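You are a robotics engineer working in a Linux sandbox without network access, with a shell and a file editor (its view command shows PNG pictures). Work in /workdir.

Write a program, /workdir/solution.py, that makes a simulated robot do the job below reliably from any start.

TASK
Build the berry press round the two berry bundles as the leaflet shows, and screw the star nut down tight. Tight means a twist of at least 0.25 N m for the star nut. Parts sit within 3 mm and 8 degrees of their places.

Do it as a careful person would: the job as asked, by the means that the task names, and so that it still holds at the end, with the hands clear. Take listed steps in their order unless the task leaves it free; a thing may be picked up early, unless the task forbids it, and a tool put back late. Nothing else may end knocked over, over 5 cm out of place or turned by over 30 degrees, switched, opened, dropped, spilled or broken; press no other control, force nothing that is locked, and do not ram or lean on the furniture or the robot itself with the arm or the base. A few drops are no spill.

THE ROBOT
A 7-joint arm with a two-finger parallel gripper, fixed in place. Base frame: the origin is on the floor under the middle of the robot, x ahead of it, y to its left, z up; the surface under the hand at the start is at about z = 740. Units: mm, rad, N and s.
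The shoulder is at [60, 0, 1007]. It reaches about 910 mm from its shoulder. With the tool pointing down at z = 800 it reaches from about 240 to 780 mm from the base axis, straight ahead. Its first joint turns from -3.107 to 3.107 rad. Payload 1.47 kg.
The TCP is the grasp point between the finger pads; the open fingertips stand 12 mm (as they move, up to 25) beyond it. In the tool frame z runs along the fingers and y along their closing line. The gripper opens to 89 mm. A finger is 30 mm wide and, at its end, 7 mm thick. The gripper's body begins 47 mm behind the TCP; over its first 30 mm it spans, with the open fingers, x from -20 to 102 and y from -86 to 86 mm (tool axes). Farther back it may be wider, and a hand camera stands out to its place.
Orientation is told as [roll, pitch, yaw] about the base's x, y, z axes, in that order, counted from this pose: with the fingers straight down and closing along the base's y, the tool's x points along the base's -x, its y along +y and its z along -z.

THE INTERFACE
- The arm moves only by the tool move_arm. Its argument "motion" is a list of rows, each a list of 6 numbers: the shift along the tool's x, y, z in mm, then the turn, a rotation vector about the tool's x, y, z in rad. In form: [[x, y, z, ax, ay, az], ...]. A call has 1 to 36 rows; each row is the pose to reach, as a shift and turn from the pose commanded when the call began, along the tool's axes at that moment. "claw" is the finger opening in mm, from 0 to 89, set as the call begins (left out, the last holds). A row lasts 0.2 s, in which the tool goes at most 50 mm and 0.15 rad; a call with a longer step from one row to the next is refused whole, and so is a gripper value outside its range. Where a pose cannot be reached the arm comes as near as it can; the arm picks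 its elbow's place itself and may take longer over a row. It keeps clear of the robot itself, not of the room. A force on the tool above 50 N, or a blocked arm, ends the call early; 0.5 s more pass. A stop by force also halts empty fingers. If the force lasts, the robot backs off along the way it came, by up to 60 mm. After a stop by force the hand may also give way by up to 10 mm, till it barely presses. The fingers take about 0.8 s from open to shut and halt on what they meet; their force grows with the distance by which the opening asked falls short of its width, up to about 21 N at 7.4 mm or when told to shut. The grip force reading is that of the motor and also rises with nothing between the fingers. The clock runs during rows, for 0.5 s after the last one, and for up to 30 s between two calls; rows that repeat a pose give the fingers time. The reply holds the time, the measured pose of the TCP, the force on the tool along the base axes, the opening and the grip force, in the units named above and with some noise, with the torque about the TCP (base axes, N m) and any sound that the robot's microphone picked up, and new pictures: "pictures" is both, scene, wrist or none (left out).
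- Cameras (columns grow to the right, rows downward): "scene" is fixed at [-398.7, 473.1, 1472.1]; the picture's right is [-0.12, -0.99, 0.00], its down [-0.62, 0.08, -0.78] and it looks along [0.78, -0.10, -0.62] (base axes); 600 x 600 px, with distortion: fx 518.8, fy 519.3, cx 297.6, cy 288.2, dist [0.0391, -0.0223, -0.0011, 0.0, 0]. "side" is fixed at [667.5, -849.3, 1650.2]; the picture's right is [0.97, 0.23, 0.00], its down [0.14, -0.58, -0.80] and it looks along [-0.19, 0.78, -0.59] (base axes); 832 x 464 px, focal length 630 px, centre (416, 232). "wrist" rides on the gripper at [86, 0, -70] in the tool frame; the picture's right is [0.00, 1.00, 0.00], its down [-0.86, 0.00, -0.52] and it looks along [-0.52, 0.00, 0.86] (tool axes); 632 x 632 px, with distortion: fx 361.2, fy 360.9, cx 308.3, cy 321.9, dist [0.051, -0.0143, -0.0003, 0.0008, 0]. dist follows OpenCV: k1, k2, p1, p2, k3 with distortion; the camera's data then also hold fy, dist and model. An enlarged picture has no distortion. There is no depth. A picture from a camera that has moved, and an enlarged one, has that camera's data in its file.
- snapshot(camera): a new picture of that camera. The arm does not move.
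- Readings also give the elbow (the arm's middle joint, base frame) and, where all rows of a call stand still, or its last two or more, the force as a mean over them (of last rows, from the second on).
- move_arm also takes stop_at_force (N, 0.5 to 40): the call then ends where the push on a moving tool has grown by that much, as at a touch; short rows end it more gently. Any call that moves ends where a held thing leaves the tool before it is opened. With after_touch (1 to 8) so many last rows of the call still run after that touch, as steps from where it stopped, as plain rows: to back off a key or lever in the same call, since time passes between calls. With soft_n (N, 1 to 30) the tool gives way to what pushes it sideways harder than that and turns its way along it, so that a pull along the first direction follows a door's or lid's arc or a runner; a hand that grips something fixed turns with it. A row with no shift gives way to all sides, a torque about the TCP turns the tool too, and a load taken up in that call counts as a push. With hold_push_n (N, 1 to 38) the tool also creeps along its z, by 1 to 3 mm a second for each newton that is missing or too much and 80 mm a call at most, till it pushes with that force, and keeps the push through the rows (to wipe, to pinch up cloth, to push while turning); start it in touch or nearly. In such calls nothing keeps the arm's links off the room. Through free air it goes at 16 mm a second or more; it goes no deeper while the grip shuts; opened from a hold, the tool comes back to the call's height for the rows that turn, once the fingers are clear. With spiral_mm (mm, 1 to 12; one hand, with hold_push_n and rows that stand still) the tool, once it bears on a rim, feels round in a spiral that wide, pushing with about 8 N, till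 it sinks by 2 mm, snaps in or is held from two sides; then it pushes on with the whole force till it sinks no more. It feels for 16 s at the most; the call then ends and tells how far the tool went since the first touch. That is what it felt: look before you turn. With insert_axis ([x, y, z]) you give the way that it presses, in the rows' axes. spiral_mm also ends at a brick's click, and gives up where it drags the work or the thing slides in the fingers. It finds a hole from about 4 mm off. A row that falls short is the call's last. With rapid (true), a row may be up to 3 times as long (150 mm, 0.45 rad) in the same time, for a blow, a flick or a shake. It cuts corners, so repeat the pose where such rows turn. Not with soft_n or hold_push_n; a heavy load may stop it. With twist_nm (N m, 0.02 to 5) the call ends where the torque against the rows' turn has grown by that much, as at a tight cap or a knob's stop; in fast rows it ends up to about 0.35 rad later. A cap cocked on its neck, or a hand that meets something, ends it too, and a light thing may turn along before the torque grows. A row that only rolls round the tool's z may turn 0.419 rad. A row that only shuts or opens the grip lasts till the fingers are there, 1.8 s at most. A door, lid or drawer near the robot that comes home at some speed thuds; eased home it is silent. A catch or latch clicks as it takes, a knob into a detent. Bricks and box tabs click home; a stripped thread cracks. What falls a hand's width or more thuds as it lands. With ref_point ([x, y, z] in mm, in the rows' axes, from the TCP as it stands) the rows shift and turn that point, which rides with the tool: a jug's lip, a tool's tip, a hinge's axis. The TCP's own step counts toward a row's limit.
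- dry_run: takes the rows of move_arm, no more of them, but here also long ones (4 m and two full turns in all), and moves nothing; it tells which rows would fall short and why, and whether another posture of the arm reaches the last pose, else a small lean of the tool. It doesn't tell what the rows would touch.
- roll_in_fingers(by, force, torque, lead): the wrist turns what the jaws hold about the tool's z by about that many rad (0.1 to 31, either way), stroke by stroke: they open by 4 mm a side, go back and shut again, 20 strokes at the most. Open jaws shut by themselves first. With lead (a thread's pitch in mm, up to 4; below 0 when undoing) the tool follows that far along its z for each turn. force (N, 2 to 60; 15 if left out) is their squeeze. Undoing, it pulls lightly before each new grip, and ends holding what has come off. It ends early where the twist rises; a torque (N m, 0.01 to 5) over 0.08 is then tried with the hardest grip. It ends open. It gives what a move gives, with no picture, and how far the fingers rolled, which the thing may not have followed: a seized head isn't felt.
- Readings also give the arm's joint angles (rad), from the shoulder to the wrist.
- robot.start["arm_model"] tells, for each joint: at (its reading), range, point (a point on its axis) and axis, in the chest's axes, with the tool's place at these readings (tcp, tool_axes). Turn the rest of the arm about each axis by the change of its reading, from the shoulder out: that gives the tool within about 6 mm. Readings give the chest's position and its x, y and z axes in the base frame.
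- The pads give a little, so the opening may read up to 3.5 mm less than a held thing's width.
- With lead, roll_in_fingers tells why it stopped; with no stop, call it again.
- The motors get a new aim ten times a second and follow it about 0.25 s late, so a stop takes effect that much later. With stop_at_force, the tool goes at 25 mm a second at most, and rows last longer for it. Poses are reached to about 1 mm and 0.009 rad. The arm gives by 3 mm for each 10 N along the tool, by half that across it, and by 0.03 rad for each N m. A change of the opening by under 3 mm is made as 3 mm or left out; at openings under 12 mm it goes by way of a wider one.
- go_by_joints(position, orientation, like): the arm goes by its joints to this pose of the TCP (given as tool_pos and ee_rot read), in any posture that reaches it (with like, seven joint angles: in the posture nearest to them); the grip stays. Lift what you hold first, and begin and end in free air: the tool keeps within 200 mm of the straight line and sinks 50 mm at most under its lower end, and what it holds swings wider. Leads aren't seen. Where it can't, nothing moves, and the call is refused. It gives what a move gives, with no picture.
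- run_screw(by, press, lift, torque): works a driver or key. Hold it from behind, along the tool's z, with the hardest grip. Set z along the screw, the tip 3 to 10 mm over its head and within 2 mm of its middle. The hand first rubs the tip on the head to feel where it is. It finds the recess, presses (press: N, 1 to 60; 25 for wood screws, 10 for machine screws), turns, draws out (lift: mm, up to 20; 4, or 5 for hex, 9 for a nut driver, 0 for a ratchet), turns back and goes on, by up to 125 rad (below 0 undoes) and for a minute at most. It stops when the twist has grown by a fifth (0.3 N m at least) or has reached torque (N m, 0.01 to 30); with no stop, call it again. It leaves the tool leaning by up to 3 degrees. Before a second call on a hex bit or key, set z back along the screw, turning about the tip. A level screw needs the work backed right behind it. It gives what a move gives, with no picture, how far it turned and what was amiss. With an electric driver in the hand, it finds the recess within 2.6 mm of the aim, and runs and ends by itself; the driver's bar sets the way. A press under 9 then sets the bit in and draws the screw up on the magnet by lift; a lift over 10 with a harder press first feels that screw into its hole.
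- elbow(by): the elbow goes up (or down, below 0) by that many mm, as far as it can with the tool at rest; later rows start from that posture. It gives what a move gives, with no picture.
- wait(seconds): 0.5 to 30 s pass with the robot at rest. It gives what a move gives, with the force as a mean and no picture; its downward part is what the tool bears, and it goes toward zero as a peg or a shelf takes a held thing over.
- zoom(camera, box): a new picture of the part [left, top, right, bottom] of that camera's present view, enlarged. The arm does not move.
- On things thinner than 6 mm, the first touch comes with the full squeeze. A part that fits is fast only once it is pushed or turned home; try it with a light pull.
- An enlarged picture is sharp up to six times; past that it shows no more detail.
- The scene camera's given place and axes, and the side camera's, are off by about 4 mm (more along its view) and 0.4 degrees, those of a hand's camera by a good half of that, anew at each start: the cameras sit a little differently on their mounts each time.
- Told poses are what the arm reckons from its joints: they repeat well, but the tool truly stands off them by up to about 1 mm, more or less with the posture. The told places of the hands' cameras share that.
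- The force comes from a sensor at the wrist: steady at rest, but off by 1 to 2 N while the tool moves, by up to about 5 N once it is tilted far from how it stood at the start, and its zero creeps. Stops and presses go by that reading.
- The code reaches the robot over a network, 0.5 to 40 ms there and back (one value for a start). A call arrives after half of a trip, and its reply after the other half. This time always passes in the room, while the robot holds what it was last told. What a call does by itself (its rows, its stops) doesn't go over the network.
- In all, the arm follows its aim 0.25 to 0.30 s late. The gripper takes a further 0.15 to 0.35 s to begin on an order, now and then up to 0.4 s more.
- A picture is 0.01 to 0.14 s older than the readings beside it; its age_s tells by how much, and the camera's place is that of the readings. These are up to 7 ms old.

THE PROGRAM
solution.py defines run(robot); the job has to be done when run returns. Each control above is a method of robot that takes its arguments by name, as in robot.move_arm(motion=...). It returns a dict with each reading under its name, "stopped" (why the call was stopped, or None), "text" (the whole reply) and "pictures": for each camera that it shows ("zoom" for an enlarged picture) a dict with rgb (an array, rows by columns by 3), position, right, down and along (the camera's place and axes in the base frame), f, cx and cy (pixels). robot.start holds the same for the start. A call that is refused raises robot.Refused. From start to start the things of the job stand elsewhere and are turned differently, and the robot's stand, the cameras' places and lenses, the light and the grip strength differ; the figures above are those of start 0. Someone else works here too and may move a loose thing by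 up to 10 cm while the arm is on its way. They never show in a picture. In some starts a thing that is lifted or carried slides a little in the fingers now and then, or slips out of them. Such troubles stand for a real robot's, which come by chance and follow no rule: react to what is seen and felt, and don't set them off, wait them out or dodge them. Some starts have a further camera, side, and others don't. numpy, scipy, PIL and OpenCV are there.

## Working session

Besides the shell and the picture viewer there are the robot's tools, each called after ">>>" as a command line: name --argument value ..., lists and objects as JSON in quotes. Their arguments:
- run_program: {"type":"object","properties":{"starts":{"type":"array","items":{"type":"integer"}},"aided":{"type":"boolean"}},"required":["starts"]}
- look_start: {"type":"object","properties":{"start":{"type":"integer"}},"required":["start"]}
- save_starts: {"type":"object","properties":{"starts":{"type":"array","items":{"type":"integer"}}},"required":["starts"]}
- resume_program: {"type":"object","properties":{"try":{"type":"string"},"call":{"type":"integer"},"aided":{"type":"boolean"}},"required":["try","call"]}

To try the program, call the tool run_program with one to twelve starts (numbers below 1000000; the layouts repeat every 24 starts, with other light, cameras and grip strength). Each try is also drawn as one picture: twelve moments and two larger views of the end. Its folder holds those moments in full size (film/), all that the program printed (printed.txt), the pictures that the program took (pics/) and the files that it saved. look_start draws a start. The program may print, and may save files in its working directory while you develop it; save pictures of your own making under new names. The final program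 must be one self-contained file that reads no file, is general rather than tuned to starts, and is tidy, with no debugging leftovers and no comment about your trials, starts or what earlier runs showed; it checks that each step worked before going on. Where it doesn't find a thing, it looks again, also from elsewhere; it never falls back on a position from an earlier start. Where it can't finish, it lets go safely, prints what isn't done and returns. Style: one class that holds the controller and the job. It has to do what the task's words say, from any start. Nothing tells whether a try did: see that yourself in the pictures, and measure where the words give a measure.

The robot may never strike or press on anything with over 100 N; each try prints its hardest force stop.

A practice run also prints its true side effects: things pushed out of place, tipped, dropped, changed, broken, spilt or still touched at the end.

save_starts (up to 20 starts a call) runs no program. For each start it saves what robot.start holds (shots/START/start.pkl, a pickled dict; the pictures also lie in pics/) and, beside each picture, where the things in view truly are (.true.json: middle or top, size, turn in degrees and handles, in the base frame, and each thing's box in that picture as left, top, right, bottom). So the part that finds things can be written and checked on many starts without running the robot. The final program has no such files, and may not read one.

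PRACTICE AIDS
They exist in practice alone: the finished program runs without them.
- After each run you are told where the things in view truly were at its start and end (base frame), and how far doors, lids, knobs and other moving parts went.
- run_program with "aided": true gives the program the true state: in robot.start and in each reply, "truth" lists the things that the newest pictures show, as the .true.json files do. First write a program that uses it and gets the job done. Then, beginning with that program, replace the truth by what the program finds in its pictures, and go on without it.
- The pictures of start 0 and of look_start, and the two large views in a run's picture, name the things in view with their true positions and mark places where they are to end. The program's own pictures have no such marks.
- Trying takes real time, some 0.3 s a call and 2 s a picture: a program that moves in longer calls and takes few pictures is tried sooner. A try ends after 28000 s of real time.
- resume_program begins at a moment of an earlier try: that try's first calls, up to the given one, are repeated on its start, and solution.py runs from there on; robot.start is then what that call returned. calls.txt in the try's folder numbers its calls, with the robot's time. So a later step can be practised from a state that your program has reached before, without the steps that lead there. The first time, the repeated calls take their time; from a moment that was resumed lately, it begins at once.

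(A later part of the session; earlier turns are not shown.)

```bash
cd /workdir && cat src/c_job.py
```

```text
# ---------------------------------------------------------------- the parts and their places

TABLE_Z = 740.0
REACH = 910.0
FLOOR = 22.0
SPINDLE_TOP = 168.0
BLOCK_TOP = 156.0
THREAD_PITCH = 2.0
TIGHT = 0.25
LEEWAY = 2.5
PLAY = 10.0
LEVERS = np.array([700, 700, 500, 600, 300, 300, 300])
LEANS = [0, 10, -10, 16, -16, 22, -22, 30, -30, 38, -38, 46, -46, 55, -55]
CALIBRATION_VIEWS = [(np.pi, 20, 320, 0.45), (-1.6, 150, 290, 0), (-0.3, 120, 310, 0), (1.4, 150, 290, 0)]
POINTS = {kind: surface_points(mesh, 12 if kind == 'leaflet' else 3) for kind, mesh in MESHES.items()}
RACK_SLOTS = [at(44 * k, 0, 8) for k in range(-2, 3)]
NO_FACES = np.zeros((0, 4, 3))
QUARTER = np.pi / 2
UPRIGHT, OVERTURNED = at(), rolled(np.pi)
TOPPLING, ON_SIDE = [rolled(0.6), rolled(0.85), rolled(1.1)], rolled(0.75 * np.pi)
ON_SPINDLE = ('black hoop', 'top hoop', 'plate', 'block', 'nut')


def evenly(count):
    return [at(yaw=k * 2 * np.pi / count) for k in range(count)]


def grips(anchors, width, depths, leans=LEANS, offsets=(0,), cost=0.0):
    """Tool poses in a part's frame: closing along an anchor's y, the finger tips a depth beyond it."""
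    return [Record(tool=anchor @ FINGERS_DOWN @ pitched(np.radians(lean)) @ at(offset, 0, depth - finger_tip(width)),
                   width=width, cost=cost + abs(lean) / 20 + (max(depths) - depth) / 6 + abs(offset) / 8)
            for anchor, depth, lean, offset in product(anchors, depths, leans, offsets)]


def side_grips(anchors, width, side):
    """Slanting grips that stop short of a side, so that a part lying on that side can be stood up."""
    return [Record(tool=anchor @ at(sign * (side - 2.5)) @ FINGERS_DOWN @ pitched(-sign * np.radians(lean))
                   @ at(sign * 16, 0, -finger_tip(width)), width=width, cost=3 + abs(lean - 45) / 20)
            for anchor, sign, lean in product(anchors, (1, -1), (35, 45, 55, 65))]


def bar_grips(anchors, width, thickness, depths, offsets=(0,)):
    """Grips on a bar's top end, across its width (along y) and across its thickness (along x)."""
    result = []
    for yaw, across, other in ((0, width, thickness), (np.pi / 2, thickness, width)):
        tops = [anchor @ at(yaw=yaw) for anchor in anchors]
        result += grips(tops, across, depths, offsets=offsets)
        result += side_grips([top @ at(z=-depth) for top in tops for depth in depths[::2]], across, other / 2)
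    return result


def waist_grips(waist, width, thickness, cost=5):
    """Grips across a bar that lies on one of its long sides, at a point on its axis."""
    result = []
    for turn, height, across in zip(evenly(4), (thickness, width) * 2, (width, thickness) * 2):
        anchor = waist @ turn @ pitched(QUARTER) @ at(z=height / 2)
        for lean in (0, 16, 30):
            depth = min(height - 2.5 - 16 * np.sin(np.radians(lean)), 0.5 * height + 6)
            depths = [depth, 8] if depth > 12 and height < 25 else [depth]
            result += grips([anchor @ half for half in evenly(2)], across, depths, {lean, -lean}, cost=cost)
    return result


def level_grips(bundle_pose):
    """Grips, level with the table, on a bundle that lies on its side, however it has rolled."""
    yaw = np.arctan2(bundle_pose[2, 1], bundle_pose[2, 0])
    if abs(bundle_pose[2, 2]) > 0.5 or abs(np.sin(yaw)) > 0.6:
        return []
    outline = apply(at(yaw=-yaw), POINTS['bundle'])[:, :2]
    waist, (thickness, width) = at(0, 0, 36, yaw) @ at(*(outline.min(0) + outline.max(0)) / 2), np.ptp(outline, axis=0)
    ends = [waist @ flip @ at(z=10) @ half for flip in (UPRIGHT, OVERTURNED) for half in evenly(2)]
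    sides = [waist @ pitched(QUARTER) @ at(0, 0, thickness / 2, QUARTER) @ half for half in evenly(2)]
    return (side_grips(ends, width, thickness / 2) + waist_grips(waist, width, thickness)
            + grips(sides, 72, (20, 14, 8), cost=6))


def tumbled_nut_grips():
    """Grips on a nut that stands on two lobes, and slanting ones that stand it so or lay it flat."""
    rim = at(z=9) @ rolled(-QUARTER) @ at(yaw=QUARTER)
    return (side_grips([rim @ at(z=4.5) @ half for half in evenly(2)], 47.8, 9)
            + grips([rim @ at(z=21.5) @ half for half in evenly(2)], 47.8, [27], LEANS[:7], (0, 7, -7), cost=3)
            + grips([rim @ at(0, 0, 21.5, QUARTER) @ half for half in evenly(2)], 18, (18, 12), cost=3)
            + grips([OVERTURNED], 43, (14, 11), LEANS[:9], cost=3))


def tumbled_plate_grips():
    """Grips that pinch the plate's rim at +y, and grips from all round its x that span its whole disc."""
    rims = [at(0, 43.5, 7) @ rolled(-QUARTER) @ half for half in evenly(2)]
    discs = [at(0, 0, 7, QUARTER) @ pitched(k * np.pi / 12) @ half for k in range(24) for half in evenly(2)]
    return grips(rims, 14, (20, 13), [0], cost=2) + grips(discs, 87, [8], [0], cost=6)


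def lug_grips():
    """Grips on a hoop's lugs; the more of the lug they cover, the less the hoop droops."""
    lugs = [at(80, 0, 14) @ turn for turn in evenly(2)]
    return (grips(lugs, 16, [12.3], [0]) + grips(lugs, 16, [11.3], [4, -4], cost=1.5)
            + grips(lugs, 16, [10], [8, -8], cost=3))


def wall_grips(edge, inner, depths):
    """Grips across a hoop's wall, where the inner pad bears with its two edges; each lean has its depth."""
    inner = np.sqrt(inner ** 2 - 15 ** 2)
    walls = [edge @ at(yaw=np.radians(angle)) @ at(0, (63.5 + inner) / 2) @ turn
             for angle in range(-48, 49, 16) for turn in evenly(2)]
    result = []
    for lean in {*depths, *(-lean for lean in depths)}:
        # A leaning pad meets the wall with its lower corner, which lies behind its tip.
        behind = 13 * np.sin(np.radians(lean)) * np.tan(np.radians(abs(lean)))
        result += grips([wall @ at(-behind) for wall in walls], 63.5 - inner, [depths[abs(lean)]], [lean])
    return result


def block_grips():
    """Grips on the block from above, and slanting ones from end to end that turn it off its side."""
    slanting = [grip for side in (1, -1)
                for grip in grips([at(0, 14 * side, 22, QUARTER)], 70, [11], [45 * side], cost=2)]
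    return bar_grips([at(z=22)], 28, 70, (17, 13, 9)) + slanting


# For each kind, in the leaflet's order:
#   colours  what it is found by
#   turns    the turns about its axis that leave it the same; flips: whether it is the same upside down
#   places   where it belongs, in the base's frame
#   looks    the heights above its place at which it is measured and lined up
#   drops    how far it may be left to sink by itself
#   grips    the grips that put it in; spare: those that serve only to take it to a freer spot
#   lies     the ways in which it can be put on the table
KINDS = {
    'bundle': Record(
        colours=['purple'], turns=evenly(1), flips=True,
        places=[at(yaw=side * QUARTER) @ at(23.5, 0, FLOOR) for side in (1, -1)], looks=(155, 30), drops=(0.5,),
        grips=bar_grips([at(z=72) @ turn for turn in evenly(2)], 56, 28.6, (26, 20)) + waist_grips(at(z=36), 56, 28.6),
        spare=[], lies=[UPRIGHT, pitched(QUARTER), pitched(-QUARTER)]),
    'stave': Record(
        colours=['brown'], turns=evenly(2), flips=True,
        places=[turn @ at(yaw=np.pi / 10) @ at(52, 0, FLOOR) for turn in evenly(10)],
        looks=(110, 26), drops=(0.5, 4, 7),
        grips=bar_grips([at(z=100)], 24, 12, (22, 18, 14), (0, 3, -3)) + waist_grips(at(z=50), 24, 12),
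        spare=waist_grips(at(z=75), 24, 12, 6) + waist_grips(at(z=100), 24, 12, 7),
        lies=[UPRIGHT, pitched(QUARTER), rolled(QUARTER)]),
    'black hoop': Record(
        colours=['black'], turns=evenly(2), flips=True,
        places=[at(0, 0, 40, QUARTER)], looks=(145, 90), drops=(0.5,),
        grips=lug_grips(), spare=wall_grips(at(z=14), 60.5, {0: 11, 16: 7, 30: 3.5, 42: 1}), lies=[UPRIGHT]),
    'top hoop': Record(
        colours=['grey'], turns=evenly(2), flips=False,
        places=[at(0, 0, FLOOR + 86, QUARTER)], looks=(77, 22), drops=(8.1,),
        grips=wall_grips(at(z=17), 50, {0: 10}),
        spare=(wall_grips(at(z=17), 50, {16: 10.5, 30: 7, 42: 4.5})
               + wall_grips(OVERTURNED, 60.5, {36: 2.2})),
        lies=[UPRIGHT, OVERTURNED, rolled(QUARTER) @ at(yaw=0.6), rolled(QUARTER) @ at(yaw=-0.6)]),
    'plate': Record(
        colours=['tan'], turns=evenly(12), flips=False,
        places=[at(z=FLOOR + 72)], looks=(84,), drops=(0.5,),
        grips=grips([at(z=40)], 34, (20, 15)), spare=tumbled_plate_grips(), lies=[UPRIGHT, OVERTURNED, ON_SIDE]),
    'block': Record(
        colours=['brown'], turns=evenly(2), flips=True,
        places=[at(0, 0, FLOOR + 112, QUARTER)], looks=(44,), drops=(0.5,),
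        grips=block_grips(),
        spare=(waist_grips(at(z=11) @ pitched(QUARTER), 28, 22)
               + grips([at(35, 0, 11) @ pitched(QUARTER)], 28, [18], cost=4)),
        lies=[UPRIGHT, rolled(QUARTER), pitched(-QUARTER)]),
    'nut': Record(
        colours=['red'], turns=evenly(6), flips=False,
        places=[at(z=SPINDLE_TOP)], looks=(10,), drops=(0.0,),
        grips=grips([at(z=18)], 43, (14, 11, 7), [0]),
        spare=(grips([at(z=18)], 43, (14, 11, 7), LEANS[1:])
               + grips([at(0, 0, 18, np.pi / 6)], 47.8, (14, 11, 7), cost=1.5) + tumbled_nut_grips()),
        lies=[UPRIGHT, OVERTURNED, rolled(QUARTER)]),
}

# Where a part that hangs or leans somewhere can be pinched from any side: (width, anchors that close along their y).
PINCHES = {
    'bundle': [(56, [at(z=36), at(z=60)]), (28.6, [at(0, 0, 60, QUARTER)])],
    'stave': [(24, [at(z=50), at(z=88)]), (12, [at(0, 0, 50, QUARTER), at(0, 0, 88, QUARTER)])],
    'black hoop': [(4.9, [at(yaw=0.4 * k) @ at(0, 61, 7) for k in range(-2, 3)]), (16, [at(76, 0, 7)])],
    'top hoop': [(15.8, [at(yaw=0.4 * k) @ at(0, 55.6, 15) for k in range(-2, 3)]), (16, [at(76, 0, 7)])],
    'plate': [(34, [at(z=30)]), (14, [at(32, 0, 7) @ rolled(QUARTER)])],
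    'block': [(70, [at(0, 0, 11, QUARTER)]), (28, [at(z=11), at(26, 0, 11)]), (22, [at(26, 0, 11) @ rolled(QUARTER)])],
    'nut': [(43, [at(z=9)]), (47.8, [at(0, 0, 9, np.pi / 6)]), (18, [at(12, 0, 9) @ rolled(QUARTER)])],
}


def pinch_grips(kind):
    sides = [pitched(k * np.pi / 12) @ half for k in range(24) for half in evenly(2)]
    return [grip for width, anchors in PINCHES[kind]
            for grip in grips([anchor @ side for anchor in anchors for side in sides], width, (8, 2), [0], cost=8)]


def alike(kind):
    """The motions that leave a part of this kind looking the same."""
    flip = at(z=POINTS[kind][:, 2].max()) @ OVERTURNED
    return KINDS[kind].turns + [flip @ turn for turn in KINDS[kind].turns if KINDS[kind].flips]


def middle(kind, pose):
    return apply(pose, UP * POINTS[kind][:, 2].max() / 2)


def grounded(kind, pose):
    """The pose, raised as far as the part would reach into the table."""
    return shifted(pose, UP * max(0, TABLE_Z - apply(pose, POINTS[kind])[:, 2].min()))


def spun(mesh, pose, yaw):
    """A pose turned about the upright through the mesh's middle."""
    pivot = at(*apply(pose, UP * mesh.faces[:, :3, 2].max() / 2))
    return pivot @ at(yaw=yaw) @ inv(pivot) @ pose


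def nearest_lies(kind, pose):
    """The ways to put a part on the table, the nearest to this pose first; its present way, if askew, last."""
    def nearness(lie):
        return max(lie[2, :3] @ (pose @ turn)[2, :3] for turn in alike(kind))

    lies = sorted(KINDS[kind].lies, key=nearness, reverse=True)
    return lies + ([pose] if 0.9 < nearness(lies[0]) < 0.999 else [])


def resting(kind, lie, spot):
    """The pose of a part that lies in this way on the table, its middle over a spot."""
    points = apply(lie, POINTS[kind])
    return shifted(lie, np.r_[spot[:2] - (points.min(0) + points.max(0))[:2] / 2, TABLE_Z - points[:, 2].min()])


def pose_of(way):
    """Where a way or a stop leaves its part."""
    return way.support.pose @ way.place if way.support else way.place


def points_of(thing):
    return apply(thing.pose, POINTS[thing.kind])


def faces_of(things):
    return np.concatenate([NO_FACES] + [moved(MESHES[thing.kind], thing.pose).faces for thing in things])


def box_gap(boxes, points):
    """The least distance between points and boxes, up to 20 mm."""
    low, high = boxes[:, 0::2], boxes[:, 1::2]
    points = points[((points > low.min(0) - 20) & (points < high.max(0) + 20)).all(1)][:, None]
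    return np.sqrt((np.maximum(0, np.maximum(low - points, points - high)) ** 2).sum(2).min(initial=400))


def box_corners(boxes):
    return np.concatenate([boxes[:, list(picks)] for picks in product((0, 1), (2, 3), (4, 5))])


class PressBuilder:
    """The controller of arm, hand and camera, and the job."""

    def __init__(self, robot):
        self.robot = robot
        self.note(robot.start)
        model = robot.start['arm_model']
        chest = np.array(robot.start['chest position'], float)
        self.joint_zero, self.joint_range = np.array(model['at']), np.array(model['range'])
        self.joint_points, self.joint_axes = model['point'] + chest, unit(np.array(model['axis'], float))
        self.model_tool = at(*(model['tcp'] + chest))
        self.model_tool[:3, :3] = Rotation.from_matrix(np.array(model['tool_axes']).T).as_matrix()
        self.shoulder = self.joint_points[0]
        self.mount = np.eye(4)
        self.table_tint = np.zeros(3, np.float32)
        self.table_outline = None
        self.lens = self.view_of(robot.start['pictures']['wrist'])
        self.camera_in_tool = inv(self.tool) @ self.lens.camera
        self.things = []
        self.base = None
        self.held = None
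        self.in_hand = np.eye(4)
        self.grip_width = 0.0

    # ------------------------------------------------------------ arm

    def note(self, reply):
        self.reading = reply
        self.opening = float(reply['opening'])
        self.tool = at(*reply['tool_pos'])
        self.tool[:3, :3] = Rotation.from_euler('xyz', reply['ee_rot']).as_matrix() @ FINGERS_DOWN[:3, :3]
        return not reply['stopped']

    def forward(self, joints):
        """The tool's pose at these joint angles, with the joints' axes and points."""
        pose, axes, points = np.eye(4), [], []
        turns = Rotation.from_rotvec(self.joint_axes * (joints - self.joint_zero)[:, None]).as_matrix()
        for turn, axis, point in zip(turns, self.joint_axes, self.joint_points):
            axes.append(pose[:3, :3] @ axis)
            points.append(pose[:3, :3] @ point + pose[:3, 3])
            pose[:3, 3] += pose[:3, :3] @ (point - turn @ point)
            pose[:3, :3] = pose[:3, :3] @ turn
        return pose @ self.model_tool, np.array(axes), np.array(points)

    def posture(self, tool):
        """Joint angles for a tool pose with the elbow up and every joint short of its stops, or None."""
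        wrist = apply(tool, [0, 0, -247]) - self.shoulder
        if norm(wrist) > 725:
            return None
        bearing, yaw = np.arctan2(wrist[1], wrist[0]), np.arctan2(-tool[0, 1], tool[1, 1])
        joints = np.array([bearing, 0.3, 0, 1.6, 0, 1.3, wrapped(bearing - yaw + np.pi)])
< truncated lines 303-1051 >
... the part is to get."""
        if not way.support:
            self.measure_held()
            return way.place
        support = way.support
        points = points_of(support)
        view = self.measure_held(points[norm((points - apply(support.pose, way.place[:3, 3]))[:, :2], axis=1) < 70])
        match = fit([view], MESHES[support.kind], support.pose, [1, 1, 1, 0.002, 0.002, 0.01], self.near(support),
                    reaches=(1.5, 1, 0.7, 0.4, 0.3))
        self.trace('base', support, view, match.pose, quality=match.quality, off=untwist(inv(support.pose) @ match.pose))
        return (match.pose if match.quality > 0.5 else support.pose) @ way.place

    def can_finish(self, way, goal):
        """Whether the hand, with the part sitting as it does, has room and reach to bring it to the goal."""
        tool = shifted(goal, UP * way.drop) @ inv(self.in_hand)
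        as_planned = np.abs(untwist(self.in_hand @ way.grip.tool) / [6, 6, 6, 0.05, 0.05, 0.05]).max() < 1
        return (self.strain(tool, self.grip_width, self.obstacles(self.held), 0.3) is not None
                and (as_planned or self.reach(tool, shifted(tool, UP * way.looks[0])) is not None))

    def lower(self, tool):
        """Lowers the held part to this pose; if it lands on the spindle's tip, it feels round for it with its hole."""
        if self.move(tool, 2.5, stop_at_force=5) or self.held.kind not in ('plate', 'block') or not self.holding():
            return
        if abs(self.held_height() - SPINDLE_TOP) < 8:
            down = (-self.tool[2, :3]).tolist()
            self.note(self.robot.move_arm(motion=[[0.0] * 6] * 3, hold_push_n=4, spiral_mm=4, insert_axis=down))
            self.trace('note', self.held, left=(self.tool - tool)[:3, 3], force=self.reading['ft_force'])
            self.move(shifted(self.tool, UP * (tool - self.tool)[2, 3]), 2.5, stop_at_force=5)

    def deliver(self, way):
        """Lines the held part up and lowers it until it is home; False if it is not."""
        goal = pose_of(way)

        def above(height):
            return shifted(goal, UP * height) @ inv(self.in_hand)

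        if not self.travel(above(way.looks[0])):
            return False
        for nudge in (0, 2, -2):
            for height in way.looks:
                if height != way.looks[0] and not self.move(above(height), 5, stop_at_force=5):
                    break
                if not self.holding():
                    return False
                goal = shifted(self.line_up(way), nudge * unit(self.tool[:3, 0] * [1, 1, 0]))
                if not self.can_finish(way, goal):
                    self.move(shifted(self.tool, UP * (way.looks[0] - height)), 8)
                    return False
                if np.abs(untwist(inv(self.tool) @ above(height)) / [1, 1, 4, 0.02, 0.02, 0.02]).max() > 0.5:
                    self.move(above(height), 5, rest=1)
            else:
                self.lower(above(way.drop))
                self.trace('lowered', self.held, left=(self.tool - above(way.drop))[:3, 3], force=self.reading['ft_force'])
                if (self.tool - above(0))[2, 3] < max(8, way.drop + 2.5):
                    return self.holding()
            if not self.holding():
                return False
            self.move(shifted(self.tool, UP * (above(way.looks[0]) - self.tool)[2, 3]), 8)
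        return False

    def tip_down(self, place):
        """Tips the held top hoop until its far side rests on the staves, so that it cannot swing into them."""
        _, side, depth = self.in_hand[:3, 3]
        pivot, angle = at(z=depth - 7), (self.held_height() - place[2, 3]) / (2 * side)
        self.move(self.tool @ pivot @ rolled(angle) @ inv(pivot), rest=1, stop_at_force=5)
        self.trace('tipped', self.held, angle=angle, force=self.reading['ft_force'], moment=self.reading['moment'])

    def set_down(self):
        """Puts the held part on a free spot; failing that, lowers it until it touches and gives False."""
        part = self.held
        part.pose = self.tool @ self.in_hand
        grip = Record(tool=inv(self.in_hand), width=self.grip_width)
        hold = [Record(grip=grip, turn=at(), joints=np.array(self.reading['joint angles']), cost=0)]
        groups = self.stops(part) + self.table_stops(part, part.pose)
        options = filter(None, (self.ways_aside(part, hold, group) for group in groups))
        delivered = any(self.holding() and self.deliver(plans[0].way) for plans in islice(options, 2))
        if not delivered and self.holding():
            lowest = apply(self.tool @ self.in_hand, POINTS[part.kind])[:, 2].min()
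            self.move(shifted(self.tool, UP * (TABLE_Z - lowest)), 5, stop_at_force=4)
        self.let_go()
        return delivered

    def misfit(self, part, place):
        """The shift and turn by which the part is off its place."""
        goal = self.base.pose @ place @ at(z=20)
        errors = [untwist(inv(goal) @ part.pose @ turn @ at(z=20)) for turn in alike(part.kind)]
        return min(errors, key=lambda error: norm(error[3:]))

    def in_place(self, part, place, aside=None, turned=0.1):
        error = np.abs(self.misfit(part, place))
        return (norm(error[:2]) < (aside or part.leeway) and error[2] < 3 and error[3:5].max() < 0.06
                and (error[5] < turned or part.kind == 'plate'))

    def slide_home(self, part, place):
        """Takes the top hoop, which lies on the staves but off its place, by a lug and slides it there."""
        part.leeway = LEEWAY
        for pick in self.picks(part, part.pose, lug_grips())[:1]:
            if self.pick(part, pick.grip, pick.turn):
                start, turn = part.pose, -self.misfit(part, place)[5]
                shift = (self.base.pose - start)[:3, 3] * [1, 1, 0]
                for share in np.linspace(0, 1, int(abs(turn) / 0.2) + 2)[1:]:
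                    pose = shifted(start @ at(yaw=share * turn), share * shift)
                    if not self.move(pose @ inv(self.in_hand), 1, rest=1, stop_at_force=8):
                        break
                self.let_go()

    def seated(self, part, place):
        """Looks whether a part that has just been let go sits in its place."""
        part.pose = self.base.pose @ place
        view = self.look(points_of(part), 20)
        yaws = np.linspace(-0.3, 0.3, 7) if part.kind in ON_SPINDLE else [0]
        match = self.best_fit(part, [view], [part.pose @ at(yaw=yaw) for yaw in yaws], [0.7, 0.7, 2, 0.02, 0.02, 0.08])
        self.trace('seated', part, view, match.pose, quality=match.quality, off=untwist(inv(part.pose) @ match.pose))
        part.pose = match.pose
        return match.quality > 0.55 and self.in_place(part, place)

    def threaded(self):
        """Whether the held nut sits on the spindle and withstands a light pull."""
        start = self.tool
        if norm((start @ self.in_hand - self.base.pose)[:2, 3]) > 5:
            return False
        self.move(shifted(start, 5 * UP), 0.4, stop_at_force=6)
        self.trace('pulled', self.held, rise=(self.tool - start)[2, 3], force=self.reading['ft_force'])
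        if (self.tool - start)[2, 3] > 2.5:
            return False
        self.note(self.robot.move_arm(motion=[[0.0] * 6] * 6, hold_push_n=1))
        return True

    def start_thread(self):
        """Turns the held nut on the spindle under a light push; True if the thread has taken it."""
        self.move(shifted(self.tool, -8 * UP), 0.4, stop_at_force=3)
        angles = np.arange(0.15, min(2.7 - self.reading['joint angles'][6], 5.4), 0.15)
        self.note(self.robot.move_arm(motion=[[0, 0, 0, 0, 0, float(angle)] for angle in angles], hold_push_n=4,
                                      twist_nm=0.2, ref_point=self.in_hand[:3, 3].tolist()))
        self.trace('turned', self.held, h=self.held_height(), angle=angles[-1], moment=self.reading['moment'])
        if self.held_height() < SPINDLE_TOP - 8:
            # Only a nut that is upside down slips so far over the tip.
            self.in_hand = self.in_hand @ at(z=18) @ OVERTURNED
            return False
        return self.threaded()

    def tighten(self):
        """Turns the nut until it stands still under more than the twist asked for; False if the jaws lose it."""
        for _ in range(8):
            reply = self.robot.roll_in_fingers(by=4 * np.pi, lead=THREAD_PITCH, torque=1.4 * TIGHT)
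            self.note(reply)
            self.trace('rolled', None, by=reply['fingers rolled'], z=self.tool[2, 3] - TABLE_Z, stopped=reply['stopped'])
            if self.opening < self.grip_width - 7:
                break
            if 'torque' in str(reply['stopped']) and abs(reply['fingers rolled']) < 0.3:
                return True
        return False

    def on_block(self, nut):
        """Draws the hand up from the nut and measures it; True if it has got all the way down to the block."""
        self.move(self.tool @ at(z=-70), 12)
        self.set_fingers(max(self.opening, self.grip_width + PLAY))
        view = self.look(points_of(nut), 50)
        guesses = [self.base.pose @ at(z=z) @ turn
                   for z, turn in product(np.linspace(BLOCK_TOP, SPINDLE_TOP, 3), evenly(36)[:6])]
        match = self.best_fit(nut, [view], guesses, [1, 1, 4, 0.02, 0.02, 0.1])
        self.trace('nut', nut, view, match.pose, quality=match.quality, off=untwist(inv(self.base.pose) @ match.pose))
        nut.pose = match.pose
        return match.quality > 0.45 and (inv(self.base.pose) @ nut.pose)[2, 3] < BLOCK_TOP + 2.5

    # ------------------------------------------------------------ the job

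    def locate(self, part):
        if part.pose is not None and not self.inspect(part):
            self.lose(part)
        if part.pose is None and not self.search(part):
            raise RuntimeError(f'the {part.kind} is not to be found')

    def attempt(self, part, places):
        """Takes the part to the first free place, or to a stop on the way; gives its place once it is in one."""
        self.locate(part)
        for place in places:
            if part.kind != 'nut' and self.in_place(part, place):
                return place
        if part.kind == 'top hoop' and self.in_place(part, places[0], 8, QUARTER):
            return self.slide_home(part, places[0])
        plan = self.plan(part, places[0])
        self.trace('plan', part, plan=plan and [plan.way.grip.tool, plan.way.grip.width, plan.way.support and plan.way.support.kind, plan.way.drop, plan.cost])
        if plan is None and part.put_off:
            raise RuntimeError(f'the {part.kind} cannot be gripped')
        part.put_off = plan is None
        if part.put_off or not self.pick(part, plan.way.grip, plan.turn):
            return None
        final = plan.way.support is self.base
        if part.kind == 'nut' and final and self.threaded():
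            self.held = None
            return places[0]
        if self.lift() and self.deliver(plan.way):
            if part.kind == 'top hoop' and final:
                self.tip_down(places[0])
            if part.kind != 'nut' or not final:
                self.let_go()
                return places[0] if final and self.seated(part, plan.way.place) else None
            if self.start_thread():
                self.held = None
                return places[0]
            self.lift()
        if self.holding():
            plan.way.grip.cost += 1
            if not self.set_down():
                self.remeasure(part)
        else:
            self.let_go()
            self.lose(part)
        return None

    def count_placed(self, kind):
        return sum(thing.kind == kind and thing.place is not None for thing in self.things)

    def rank(self, part):
        """The order for loose parts: those in the way on the base, those that stand upright, the near ones."""
        spot = middle(part.kind, part.pose)
        return (part.put_off, norm((spot - self.base.pose[:3, 3])[:2]) > 110, abs(part.pose[2, 2]) < 0.9,
                norm(spot - self.shoulder))

    def fit_next(self, kind):
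        places = [place for place in KINDS[kind].places if not any(place is thing.place for thing in self.things)]
        loose = [thing for thing in self.things if thing.kind == kind and thing.place is None]
        for _ in range(14):
            for part in loose:
                if part.pose is None:
                    self.locate(part)
            part = min(loose, key=self.rank)
            part.place = self.attempt(part, places)
            if part.place is not None:
                part.pose, part.views = self.base.pose @ part.place, []
                return
        raise RuntimeError(f'the {kind} does not go into its place')

    def survey(self):
        """Finds all the things; if one does not show, it begins again and looks from elsewhere."""
        views = [self.view_of(self.robot.start['pictures']['scene'])]
        for radius in (600, 540, 640):
            try:
                views = self.find_base(self.spot_base(views), radius)
                self.find_table(views)
                self.find_leaflet(views)
                self.calibrate(views)
                self.find_parts(views)
                return
            except RuntimeError as error:
                reason = error
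            self.mount, self.table_tint = np.eye(4), np.zeros(3, np.float32)
            views = self.overview(np.linspace(-1.2, 1.2, 4), radius)
            self.things = []
        raise reason

    def build(self):
        """Puts the parts in and tightens the nut, which is taken anew if it does not get tight."""
        for _ in range(4):
            for kind, info in KINDS.items():
                while self.count_placed(kind) < len(info.places):
                    self.fit_next(kind)
            nut = next(thing for thing in self.things if thing.kind == 'nut')
            tight = self.tighten()
            if self.on_block(nut) and tight:
                return
            nut.place = None
        raise RuntimeError('the nut does not get tight')

    def give_up(self, reason):
        """Puts down what the hand holds, draws the hand back and tells what is left to do."""
        try:
            if self.held and self.holding():
                self.set_down()
            else:
                self.set_fingers(self.opening + PLAY)
            self.move(shifted(self.tool, 60 * UP), 10, stop_at_force=8)
        except self.robot.Refused as refusal:
            print(f'The hand could not be drawn back: {refusal}')
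        missing = [kind for kind, info in KINDS.items() if self.count_placed(kind) < len(info.places)]
        print(f'Not finished: {reason}. Still to do:', ', '.join(missing + ['tightening the nut.']))

    def work(self):
        try:
            self.survey()
            self.build()
        except Exception as reason:
            self.give_up(reason)
        else:
            print('The press is built and the star nut is tight.')


def run(robot):
    PressBuilder(robot).work()
```

```bash
cd /workdir && sed -n 300,700p src/c_job.py
```

```text
            return None
        bearing, yaw = np.arctan2(wrist[1], wrist[0]), np.arctan2(-tool[0, 1], tool[1, 1])
        joints = np.array([bearing, 0.3, 0, 1.6, 0, 1.3, wrapped(bearing - yaw + np.pi)])
        free = [0, 1, 3, 4, 5, 6]
        for _ in range(30):
            pose, axes, points = self.forward(joints)
            error = np.r_[(tool - pose)[:3, 3], 300 * Rotation.from_matrix(tool[:3, :3] @ pose[:3, :3].T).as_rotvec()]
            if np.abs(error).max() < 0.3:
                joints[6] = wrapped(joints[6])
                inside = (joints > self.joint_range[:, 0] + 0.12) & (joints < self.joint_range[:, 1] - 0.12)
                return joints if inside.all() and joints[3] < 2.72 and abs(joints[4]) < 1.9 else None
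            jacobian = np.vstack([np.cross(axes, pose[:3, 3] - points).T, 300 * axes.T])[:, free]
            change = np.linalg.solve(jacobian.T @ jacobian + 100 * np.eye(6), jacobian.T @ error)
            joints[free] += change * min(1, 0.4 / np.abs(change).max())
        return None

    def reach(self, *tools):
        """The joint angles at the first of these poses, if the arm can go through them all in one posture."""
        postures = []
        for tool in tools:
            postures.append(self.posture(tool))
            if postures[-1] is None or np.abs(postures[-1] - postures[0]).max() > 1.2:
                return None
        return postures[0]

    def move(self, goal, step=20.0, rest=0, **options):
        """Moves the tool straight to a pose, by a step a row; False if something stopped it."""
        while True:
            way = untwist(inv(self.tool) @ goal)
            count = int(max(norm(way[:3]) / step, norm(way[3:]) / 0.1)) + 1
            rows = [(way * k / count).tolist() for k in range(1, min(count, 36 - rest) + 1)]
            free = self.note(self.robot.move_arm(motion=rows + rows[-1:] * rest, **options))
            left = norm((goal - self.tool)[:3, 3])
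            if not free or len(rows) == count or left > norm(way[:3]) - step:
                return free

    def set_fingers(self, opening):
        for _ in range(2):
            if abs(opening - self.opening) < 2.5:
                return
            self.note(self.robot.move_arm(motion=[[0.0] * 6], claw=float(min(opening, 89))))
            if opening == 0:
                return

    def glide(self, joints):
        """Leads the tool, row by row, along the way that it takes when the joints turn evenly to these angles."""
        start = np.array(self.reading['joint angles'])
        count = int(np.abs(joints - start) @ LEVERS / 30) + 1
        shares = (1 - np.cos(np.linspace(0, np.pi, int(1.6 * count) + 3)[1:])) / 2
        poses = [self.forward(start + (joints - start) * share)[0] for share in shares]
        for first in range(0, len(poses), 24):
            leg = poses[first:first + 24]
            rows = [untwist(inv(self.tool) @ pose).tolist() for pose in leg]
            if not self.note(self.robot.move_arm(motion=rows)) or norm((leg[-1] - self.tool)[:3, 3]) > 12:
                return False
        return True

    def swing(self, joints):
        """Turns the joints evenly to these angles; a hoop, which is held far from its middle, is carried gently."""
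        start = np.array(self.reading['joint angles'])
        path = np.array([self.forward(start + (joints - start) * share)[0][:3, 3] for share in np.linspace(0, 1, 9)])
        line = np.linspace(path[0], path[-1], 9)
        gently = self.held and 'hoop' in self.held.kind
        if gently or norm(path - line, axis=1).max() > 170 or path[:, 2].min() < line[:, 2].min() - 35:
            return self.glide(joints)
        goal = self.forward(joints)[0]
        angles = Rotation.from_matrix((goal @ FINGERS_DOWN)[:3, :3]).as_euler('xyz')
        try:
            return self.note(self.robot.go_by_joints(position=goal[:3, 3].tolist(), orientation=angles.tolist(),
                                                     like=joints.tolist()))
        except self.robot.Refused:
            return self.glide(joints)

    def obstacles(self, without=None):
        return np.concatenate([np.zeros((0, 3))] + [points_of(thing) for thing in self.others(without)])

    def clearance(self, tool, boxes, points):
        return min(box_gap(boxes, apply(inv(tool), points)), apply(tool, box_corners(boxes))[:, 2].min() - TABLE_Z)

    def route(self, goal):
        """Poses by which the arm, turning its joints evenly, gets to the goal without touching anything."""
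        points = self.obstacles(self.held)
        boxes, tree = hand_boxes(self.opening), cKDTree(points)

        def room(joints):
            tool, _, arm = self.forward(joints)
            gaps = [self.clearance(tool, boxes, points), norm(points[::8] - arm[5], axis=1).min(initial=999) - 65]
            if self.held:
                load = apply(tool @ self.in_hand, POINTS[self.held.kind])
                gaps += [tree.query(load, distance_upper_bound=20)[0].min(), load[:, 2].min() - TABLE_Z]
            return min(gaps)

        def raised(tool, z):
            inward = unit((self.shoulder - tool[:3, 3]) * [1, 1, 0])
            for pull in (0, 25, 60, 110):
                pose = shifted(tool, UP * (z - tool[2, 3]) + pull * inward)
                if self.posture(pose) is not None:
                    return [pose]
            return []

        def clear(first, last):
            count = int(np.abs(last - first) @ LEVERS / 25) + 2
            ends = [(0.7 * room(end), self.forward(end)[0][:3, 3]) for end in (first, last)]
            for joints in np.linspace(first, last, count + 1)[1:-1]:
                spot = self.forward(joints)[0][:3, 3]
                if room(joints) < min(15, *(gap + 0.06 * norm(spot - end) for gap, end in ends)):
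                    return False
            return True

        if self.posture(goal) is None:
            return None
        for z in (0, 900, 950, 1000, 1050, 1100, 1160):
            poses = [pose for end in (self.tool, goal) if z > end[2, 3] + 15 for pose in raised(end, z)] + [goal]
            joints = [np.array(self.reading['joint angles'])] + [self.posture(pose) for pose in poses]
            if all(room(via) >= 15 for via in joints[1:-1]) and all(clear(*leg) for leg in zip(joints, joints[1:])):
                return poses
        return None

    def travel(self, goal):
        poses = self.route(goal)
        return poses is not None and all(self.swing(self.posture(pose)) for pose in poses)

    # ------------------------------------------------------------ camera

    def view_of(self, picture):
        camera = at(*picture['position'])
        camera[:3, :3] = Rotation.from_matrix(np.array([picture[k] for k in ('right', 'down', 'along')]).T).as_matrix()
        rgb = picture['rgb']
        return Record(camera=camera @ self.mount, focal=picture['f'], centre=np.array([picture['cx'], picture['cy']]),
                      tone=cv2.GaussianBlur(np.log(rgb.astype(np.float32) + 20), (0, 0), 0.8),
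                      tint=tint_of(rgb) - self.table_tint, hand=NO_FACES, open=np.ones(rgb.shape[:2], np.float32))

    def look(self, points=None, margin=12):
        """A picture from the hand camera, once the arm has come to rest, enlarged round the given points."""
        self.note(self.robot.wait(seconds=0.5))
        size = np.array(self.lens.tone.shape[1::-1])
        low, side = np.zeros(2), size.min()
        if points is not None:
            self.lens.camera = self.tool @ self.camera_in_tool @ self.mount
            pixels = np.clip(project(self.lens, points), 0, size)
            side = np.clip(np.ptp(pixels, axis=0).max() + 2 * margin, 140, side)
            low = np.clip((pixels.min(0) + pixels.max(0) - side) / 2, 0, size - side)
        reply = self.robot.zoom(camera='wrist', box=[int(v) for v in (*low, *(low + side))])
        view = self.view_of(reply['pictures']['zoom'])
        view.hand = moved(solid(*[box(*b) for b in hand_boxes(self.opening)[:15]]), self.tool).faces
        return view

    def look_from(self, eye, yaw, pitch, points=None):
        """Takes the camera to a place, the tool turned and tipped back as given, and looks; None if it cannot."""
        tool = at(*eye, yaw) @ pitched(pitch) @ FINGERS_DOWN @ at(*-self.camera_in_tool[:3, 3])
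        return self.look(points) if self.travel(tool) else None

    def look_at(self, points, slant=0.2, distance=260, earlier=(), margin=30):
        """A picture of these points from about this slant and distance, unlike the given views; None if no way."""
        tilt = np.arccos(self.camera_in_tool[2, 2])
        centre, obstacles = (points.min(0) + points.max(0)) / 2, self.obstacles()
        leans, options = (slant, slant + 0.2, abs(slant - 0.2), slant + 0.4), []
        for turn, lean, further in product(evenly(12), leans, (0, 70, 150)):
            tool = turn @ pitched(tilt - lean) @ FINGERS_DOWN
            tool = shifted(tool, centre - apply(tool @ self.camera_in_tool, [0, -0.12 * distance, distance + further]))
            joints = self.posture(tool)
            if joints is not None and self.clearance(tool, hand_boxes(self.opening), obstacles) >= 20:
                along = (tool @ self.camera_in_tool)[:3, 2]
                alike_views = sum(max(0, 0.7 - norm(along - view.camera[:3, 2])) for view in earlier)
                travel = np.abs(joints - self.reading['joint angles']).sum()
                options.append((4 * abs(lean - slant) + further / 100 + 8 * alike_views + travel / 5, tool))
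        for _, tool in sorted(options, key=lambda option: option[0])[:5]:
            if self.travel(tool):
                return self.look(points, margin)
        return None

    def overview(self, bearings, radius):
        """Pictures straight down from high above the table."""
        tilt = np.arccos(self.camera_in_tool[2, 2])
        eyes = [apply(at(*self.shoulder[:2], TABLE_Z + 560, bearing), [radius, 0, 0]) for bearing in bearings]
        views = [self.look_from(eye, bearing + np.pi, tilt) for eye, bearing in zip(eyes, bearings)]
        return [view for view in views if view]

    def cover(self, views, things, table_only=False):
        """Marks in the views what the hand and these things take up, so that searches pass it over."""
        faces = faces_of(things)
        for view in views:
            taken = cv2.dilate(silhouette(view, view.hand), np.ones((9, 9)))
            taken |= cv2.dilate(silhouette(view, faces), np.ones((5, 5)))
            view.open = 1 - taken.astype(np.float32)
            if table_only:
                height, width = taken.shape
                spots = on_level(view, np.dstack(np.meshgrid(np.arange(width), np.arange(height))), TABLE_Z)
                view.open *= self.from_edge(spots) > 0

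    def from_edge(self, points):
        """How far points lie within the table's edge and the arm's reach."""
        corners, points = self.table_outline, np.asarray(points)[..., :2]
        inward = unit(np.roll(corners, -1, 0) - corners) @ [[0, 1], [-1, 0]]
        within = (points @ inward.T - (corners * inward).sum(1)).min(-1)
        return np.minimum(within, REACH - norm(points - self.shoulder[:2], axis=-1))

    def bearing(self, spot):
        return np.arctan2(*(spot - self.shoulder)[1::-1])

    def others(self, thing):
        return [other for other in self.things if other is not thing and other.pose is not None]

    def near(self, thing, spot=None):
        """The faces of the things that may stand in front of this one."""
        spot = thing.pose[:3, 3] if spot is None else spot
        return faces_of(other for other in self.others(thing) if norm((other.pose[:3, 3] - spot)[:2]) < 330)

    # ------------------------------------------------------------ finding the things

    def spot_base(self, views):
        """The base's rough place: the best red disc of its size in these views."""
        grid = level_grid([*self.shoulder[:2], TABLE_Z + 30], 900, 4)
        radius = 4 * np.hypot(*np.mgrid[-32:33, -32:33])
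        disc = np.where(radius < 87, 1.0, np.where(radius < 125, -0.7, 0))
        score = np.zeros(grid.shape[:2])
        for view in views:
            tint = sampled(view.tint, project(view, grid))
            red = np.clip((tint[..., 0] - 0.4) / 0.35, 0, 1) * (tint[..., 1] < 0.25) * (tint[..., 1] > -0.35)
            red *= apply(inv(view.camera), grid)[..., 2] > 100
            score = np.maximum(score, cv2.filter2D(red, -1, disc))
        return grid[np.unravel_index(score.argmax(), score.shape)]

    def seek(self, views, mesh, colours, pose, period, radius):
        """The best match of a mesh within a radius of a pose, turned every way; gives score and pose."""
        yaws = np.arange(0, period - 0.01, np.pi / 12)
        _, pose = outline_search(views, mesh, colours, [spun(mesh, pose, yaw) for yaw in yaws], radius, 3)
        yaws = np.linspace(-0.18, 0.18, 7)
        return outline_search(views, mesh, colours, [spun(mesh, pose, yaw) for yaw in yaws], 12, 1.5)

    def likely_spots(self, views, colours, height):
        """The spots on the table where these colours show most."""
        grid = level_grid(apply(self.base.pose, UP * height), 750, 5)
        heat = cv2.GaussianBlur(sum(np.maximum(evidence(view, grid, colours), 0) for view in views), (0, 0), 4)
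        spots = []
        for _ in range(4):
            row, column = np.unravel_index(heat.argmax(), heat.shape)
            if not spots or heat[row, column] > 0.02:
                spots.append(grid[row, column])
            cv2.circle(heat, (int(column), int(row)), 18, 0, -1)
        return spots

    def add(self, kind, pose):
        self.things.append(Record(kind=kind, pose=pose, place=None, last_pose=None, views=[], put_off=False,
                                  leeway=1.8 if kind == 'top hoop' else LEEWAY))
        return self.things[-1]

    def find_base(self, rough, radius):
        """Finds the base near its rough place; gives the views, which show the whole table."""
        views = self.overview(self.bearing(rough) + np.array([-0.6, 0.6, 0]), radius)
        if not views:
            raise RuntimeError('the table cannot be looked at')
        around = level_grid([*rough[:2], TABLE_Z], 200, 4)
        self.table_tint = np.median(sampled(views[-1].tint, project(views[-1], around)).reshape(-1, 3), 0)
        for view in views:
            view.tint -= self.table_tint
        self.cover(views, [])
        score, pose = self.seek(views[-1:], MESHES['base'], ['red'], at(*rough[:2], TABLE_Z), 2 * np.pi, 90)
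        if score < 0.4:
            raise RuntimeError('the base is not to be seen')
        self.base = self.add('base', fit(views[-1:], MESHES['base'], pose, [3, 3, 8, 0, 0, 0.05], NO_FACES).pose)
        self.base.pose[2, 3] = TABLE_Z
        return views

    def find_table(self, views):
        """The rectangle round the table's colour, cut back to where that colour prevails."""
        self.cover(views, [self.base])
        grid = level_grid(self.base.pose[:3, 3], 750, 5)
        votes = np.array([evidence(view, grid, ['table']) for view in views])
        seen, top = votes.any(0), (votes > 0.3).any(0).astype(np.uint8)
        top = cv2.morphologyEx(cv2.morphologyEx(top, cv2.MORPH_CLOSE, np.ones((3, 3))), cv2.MORPH_OPEN, np.ones((7, 7)))
        _, labels, sizes, _ = cv2.connectedComponentsWithStats(top)
        top = labels == 1 + sizes[1:, cv2.CC_STAT_AREA].argmax()
        centre, size, angle = cv2.minAreaRect(grid[top, :2].astype(np.float32))
        frame = at(*centre, yaw=np.radians(angle))
        spots = apply(inv(frame), grid)[..., :2]
        inside = (np.abs(spots) < np.array(size) / 2).all(-1)
        limits = []
        for axis in (0, 1):
            strips = np.arange(-size[axis] / 2, size[axis] / 2 + 8, 8)
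            table, whole = (np.histogram(spots[inside & mask, axis], strips)[0] for mask in (top, top | seen))
            kept = np.nonzero(table > 0.5 * whole)[0]
            limits += [strips[kept[0]] + 4, strips[kept[-1]] + 4]
        self.table_outline = apply(frame, np.c_[rectangle(*limits), np.zeros(4)])[:, :2]

    def find_leaflet(self, views):
        pose = self.base.pose @ at(200)
        for radius, step in ((150, 8), (60, 4), (20, 4)):
            poses = [pose @ at(yaw=radius * share) for share in np.linspace(-0.001, 0.001, 7)]
            score, pose = outline_search(views, MESHES['leaflet'], ['paper'], poses, radius, step)
        if score > 0.1:
            self.add('leaflet', pose)

    def calibrate(self, views):
        """Finds how the camera sits on the hand, and the base's pose, from views of the base from all sides."""
        centre, sightings = self.base.pose[:3, 3], []
        for turn, back, height, pitch in CALIBRATION_VIEWS:
            yaw = self.bearing(centre) + turn
            view = self.look_from(apply(at(*centre, yaw), [-back, 0, height]), yaw, pitch, points_of(self.base))
            if view:
                poses = [shifted(self.base.pose, UP * z) for z in (0, -4, 4, -8, 8)]
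                pose = align(view, MESHES['base'], poses, NO_FACES, lattice(view.camera[:3, :3], 10, 10, 0))
                match = fit([view], MESHES['base'], pose, [5, 5, 5, 0.02, 0.02, 0.03], NO_FACES,
                            reaches=(1.5, 1, 1, 0.7, 0.7, 0.5, 0.4, 0.3))
                if match.quality > 0.55:
                    sightings.append((view.camera, inv(view.camera) @ match.pose))
        if len(sightings) < 3:
            raise RuntimeError('the base cannot be measured')

        def residuals(state):
            ring = self.base.pose @ at(*state[:4]) @ at(z=40)
            errors = [untwist(inv(ring) @ camera @ twist(state[4:]) @ seen @ at(z=40)) for camera, seen in sightings]
            errors = np.array(errors) / [0.4, 0.4, 0.6, 0.003, 0.003, 0.005]
            return np.r_[errors.ravel(), state[2], state[4:] / [3, 3, 6, 0.006, 0.006, 0.006]]

        state = least_squares(residuals, np.zeros(10), loss='soft_l1').x
        self.base.pose = self.base.pose @ at(*state[:4])
        self.mount = twist(state[4:])
        for view in views:
            view.camera = view.camera @ self.mount

    def find_parts(self, views):
        pieces = [MESHES['rack']] + [moved(MESHES['stave'], slot) for slot in RACK_SLOTS]
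        full_rack = Record(faces=np.concatenate([piece.faces for piece in pieces]))
        for _ in range(2):
            self.cover(views, self.things, True)
            matches = [self.seek(views, full_rack, ['tan', 'brown'], at(*spot[:2], TABLE_Z), np.pi, 90)
                       for spot in self.likely_spots(views, ['tan', 'brown'], 40)]
            score, pose = max(matches, key=lambda match: match[0])
            if score < 0.3:
                raise RuntimeError('a rack of staves is not to be seen')
            self.add('rack', pose)
            for slot in RACK_SLOTS:
                self.add('stave', pose @ slot)
        doubtful = []
        for kind in ('bundle', 'bundle', 'top hoop', 'plate', 'block', 'nut', 'black hoop'):
            self.cover(views, self.things, True)
            colours, period = KINDS[kind].colours, 2 * np.pi / len(KINDS[kind].turns)
            matches = [self.seek(views, MESHES[kind], colours, at(*spot[:2], TABLE_Z), period, 90)
                       for spot in self.likely_spots(views, colours, 15)]
            score, pose = max(matches, key=lambda match: match[0])
            part = self.add(kind, pose)
            doubtful += [part] if score < 0.25 else []
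            self.trace('surveyed', self.things[-1], views[-1], pose, score=score, all=[float(m[0]) for m in matches])
        for part in doubtful:
            self.locate(part)

    def best_fit(self, part, views, guesses, spread, **options):
        """The best match from these guesses; one that sinks into the table loses, and in a tie upright wins."""
        def merit(match):
            sunk = apply(match.pose, POINTS[part.kind])[:, 2].min() < TABLE_Z - 6
            return match.quality - sunk + 0.005 * match.pose[2, 2]

        blockers = self.near(part, guesses[0][:3, 3])
        matches = [fit(views, MESHES[part.kind], guess, spread, blockers, at(*middle(part.kind, guess)), **options)
                   for guess in guesses]
        return max(matches, key=merit)

    def colour_share(self, part, view, pose):
        """From -1 to 1: how well the part's colour shows where it would be seen at this pose."""
        points = apply(pose, POINTS[part.kind][::3])
        points = points[~hidden(view.camera[:3, 3], points, np.concatenate([view.hand, self.near(part, pose[:3, 3])]))]
        view.open[:] = 1
        return evidence(view, points[None], KINDS[part.kind].colours).mean() if len(points) else 0.0

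    def inspect(self, part):
        """Measures a loose part from above; False if it is not where it was thought to be."""
        view = self.look_at(points_of(part))
        if view is None:
            return False
        mesh, guesses = MESHES[part.kind], [part.pose]
        self.cover([view], [other for other in self.others(part) if other.kind != 'rack'])
        for side in (0, np.pi) if part.kind == 'bundle' else (0,):
            poses = [spun(mesh, part.pose, side + yaw) for yaw in np.linspace(-0.45, 0.45, 13)]
            guesses.append(outline_search([view], mesh, KINDS[part.kind].colours, poses, 12, 1)[1])
        match = self.best_fit(part, [view], guesses, [3, 3, 0.5, 0.005, 0.005, 0.1])
        share = self.colour_share(part, view, match.pose)
        self.trace('inspect', part, view, match.pose, quality=match.quality, share=share)
        if match.quality < (0.45 if share > 0.6 else 0.6) or share < -0.3:
            return False
        part.pose, part.views = grounded(part.kind, match.pose), [view]
        return True

    def confirm(self, part):
        """Takes one more picture of a measured part, from where the hand is; False if the part has gone."""
        view = self.look(points_of(part), 30)
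        # Pictures from different postures can disagree by a millimetre; then the new one counts alone.
        for views, least in ((part.views[-3:] + [view], 0.45), ([view], 0.7)):
            match = self.best_fit(part, views, [part.pose], [1.5, 1.5, 1, 0.02, 0.02, 0.03])
            self.trace('confirm', part, view, match.pose, quality=match.latest, mean=match.quality)
            if match.latest > least:
                part.pose, part.views = grounded(part.kind, match.pose), views
                return True
        return False

    def same_colour(self, part):
        colours = {'base': ['red'], 'rack': ['tan']} | {kind: info.colours for kind, info in KINDS.items()}
        return [other for other in self.others(part) if colours.get(other.kind) == colours[part.kind]]

    def identify(self, part, spot):
        """Looks at a spot from three sides for a part that may stand or lie there in any way."""
```

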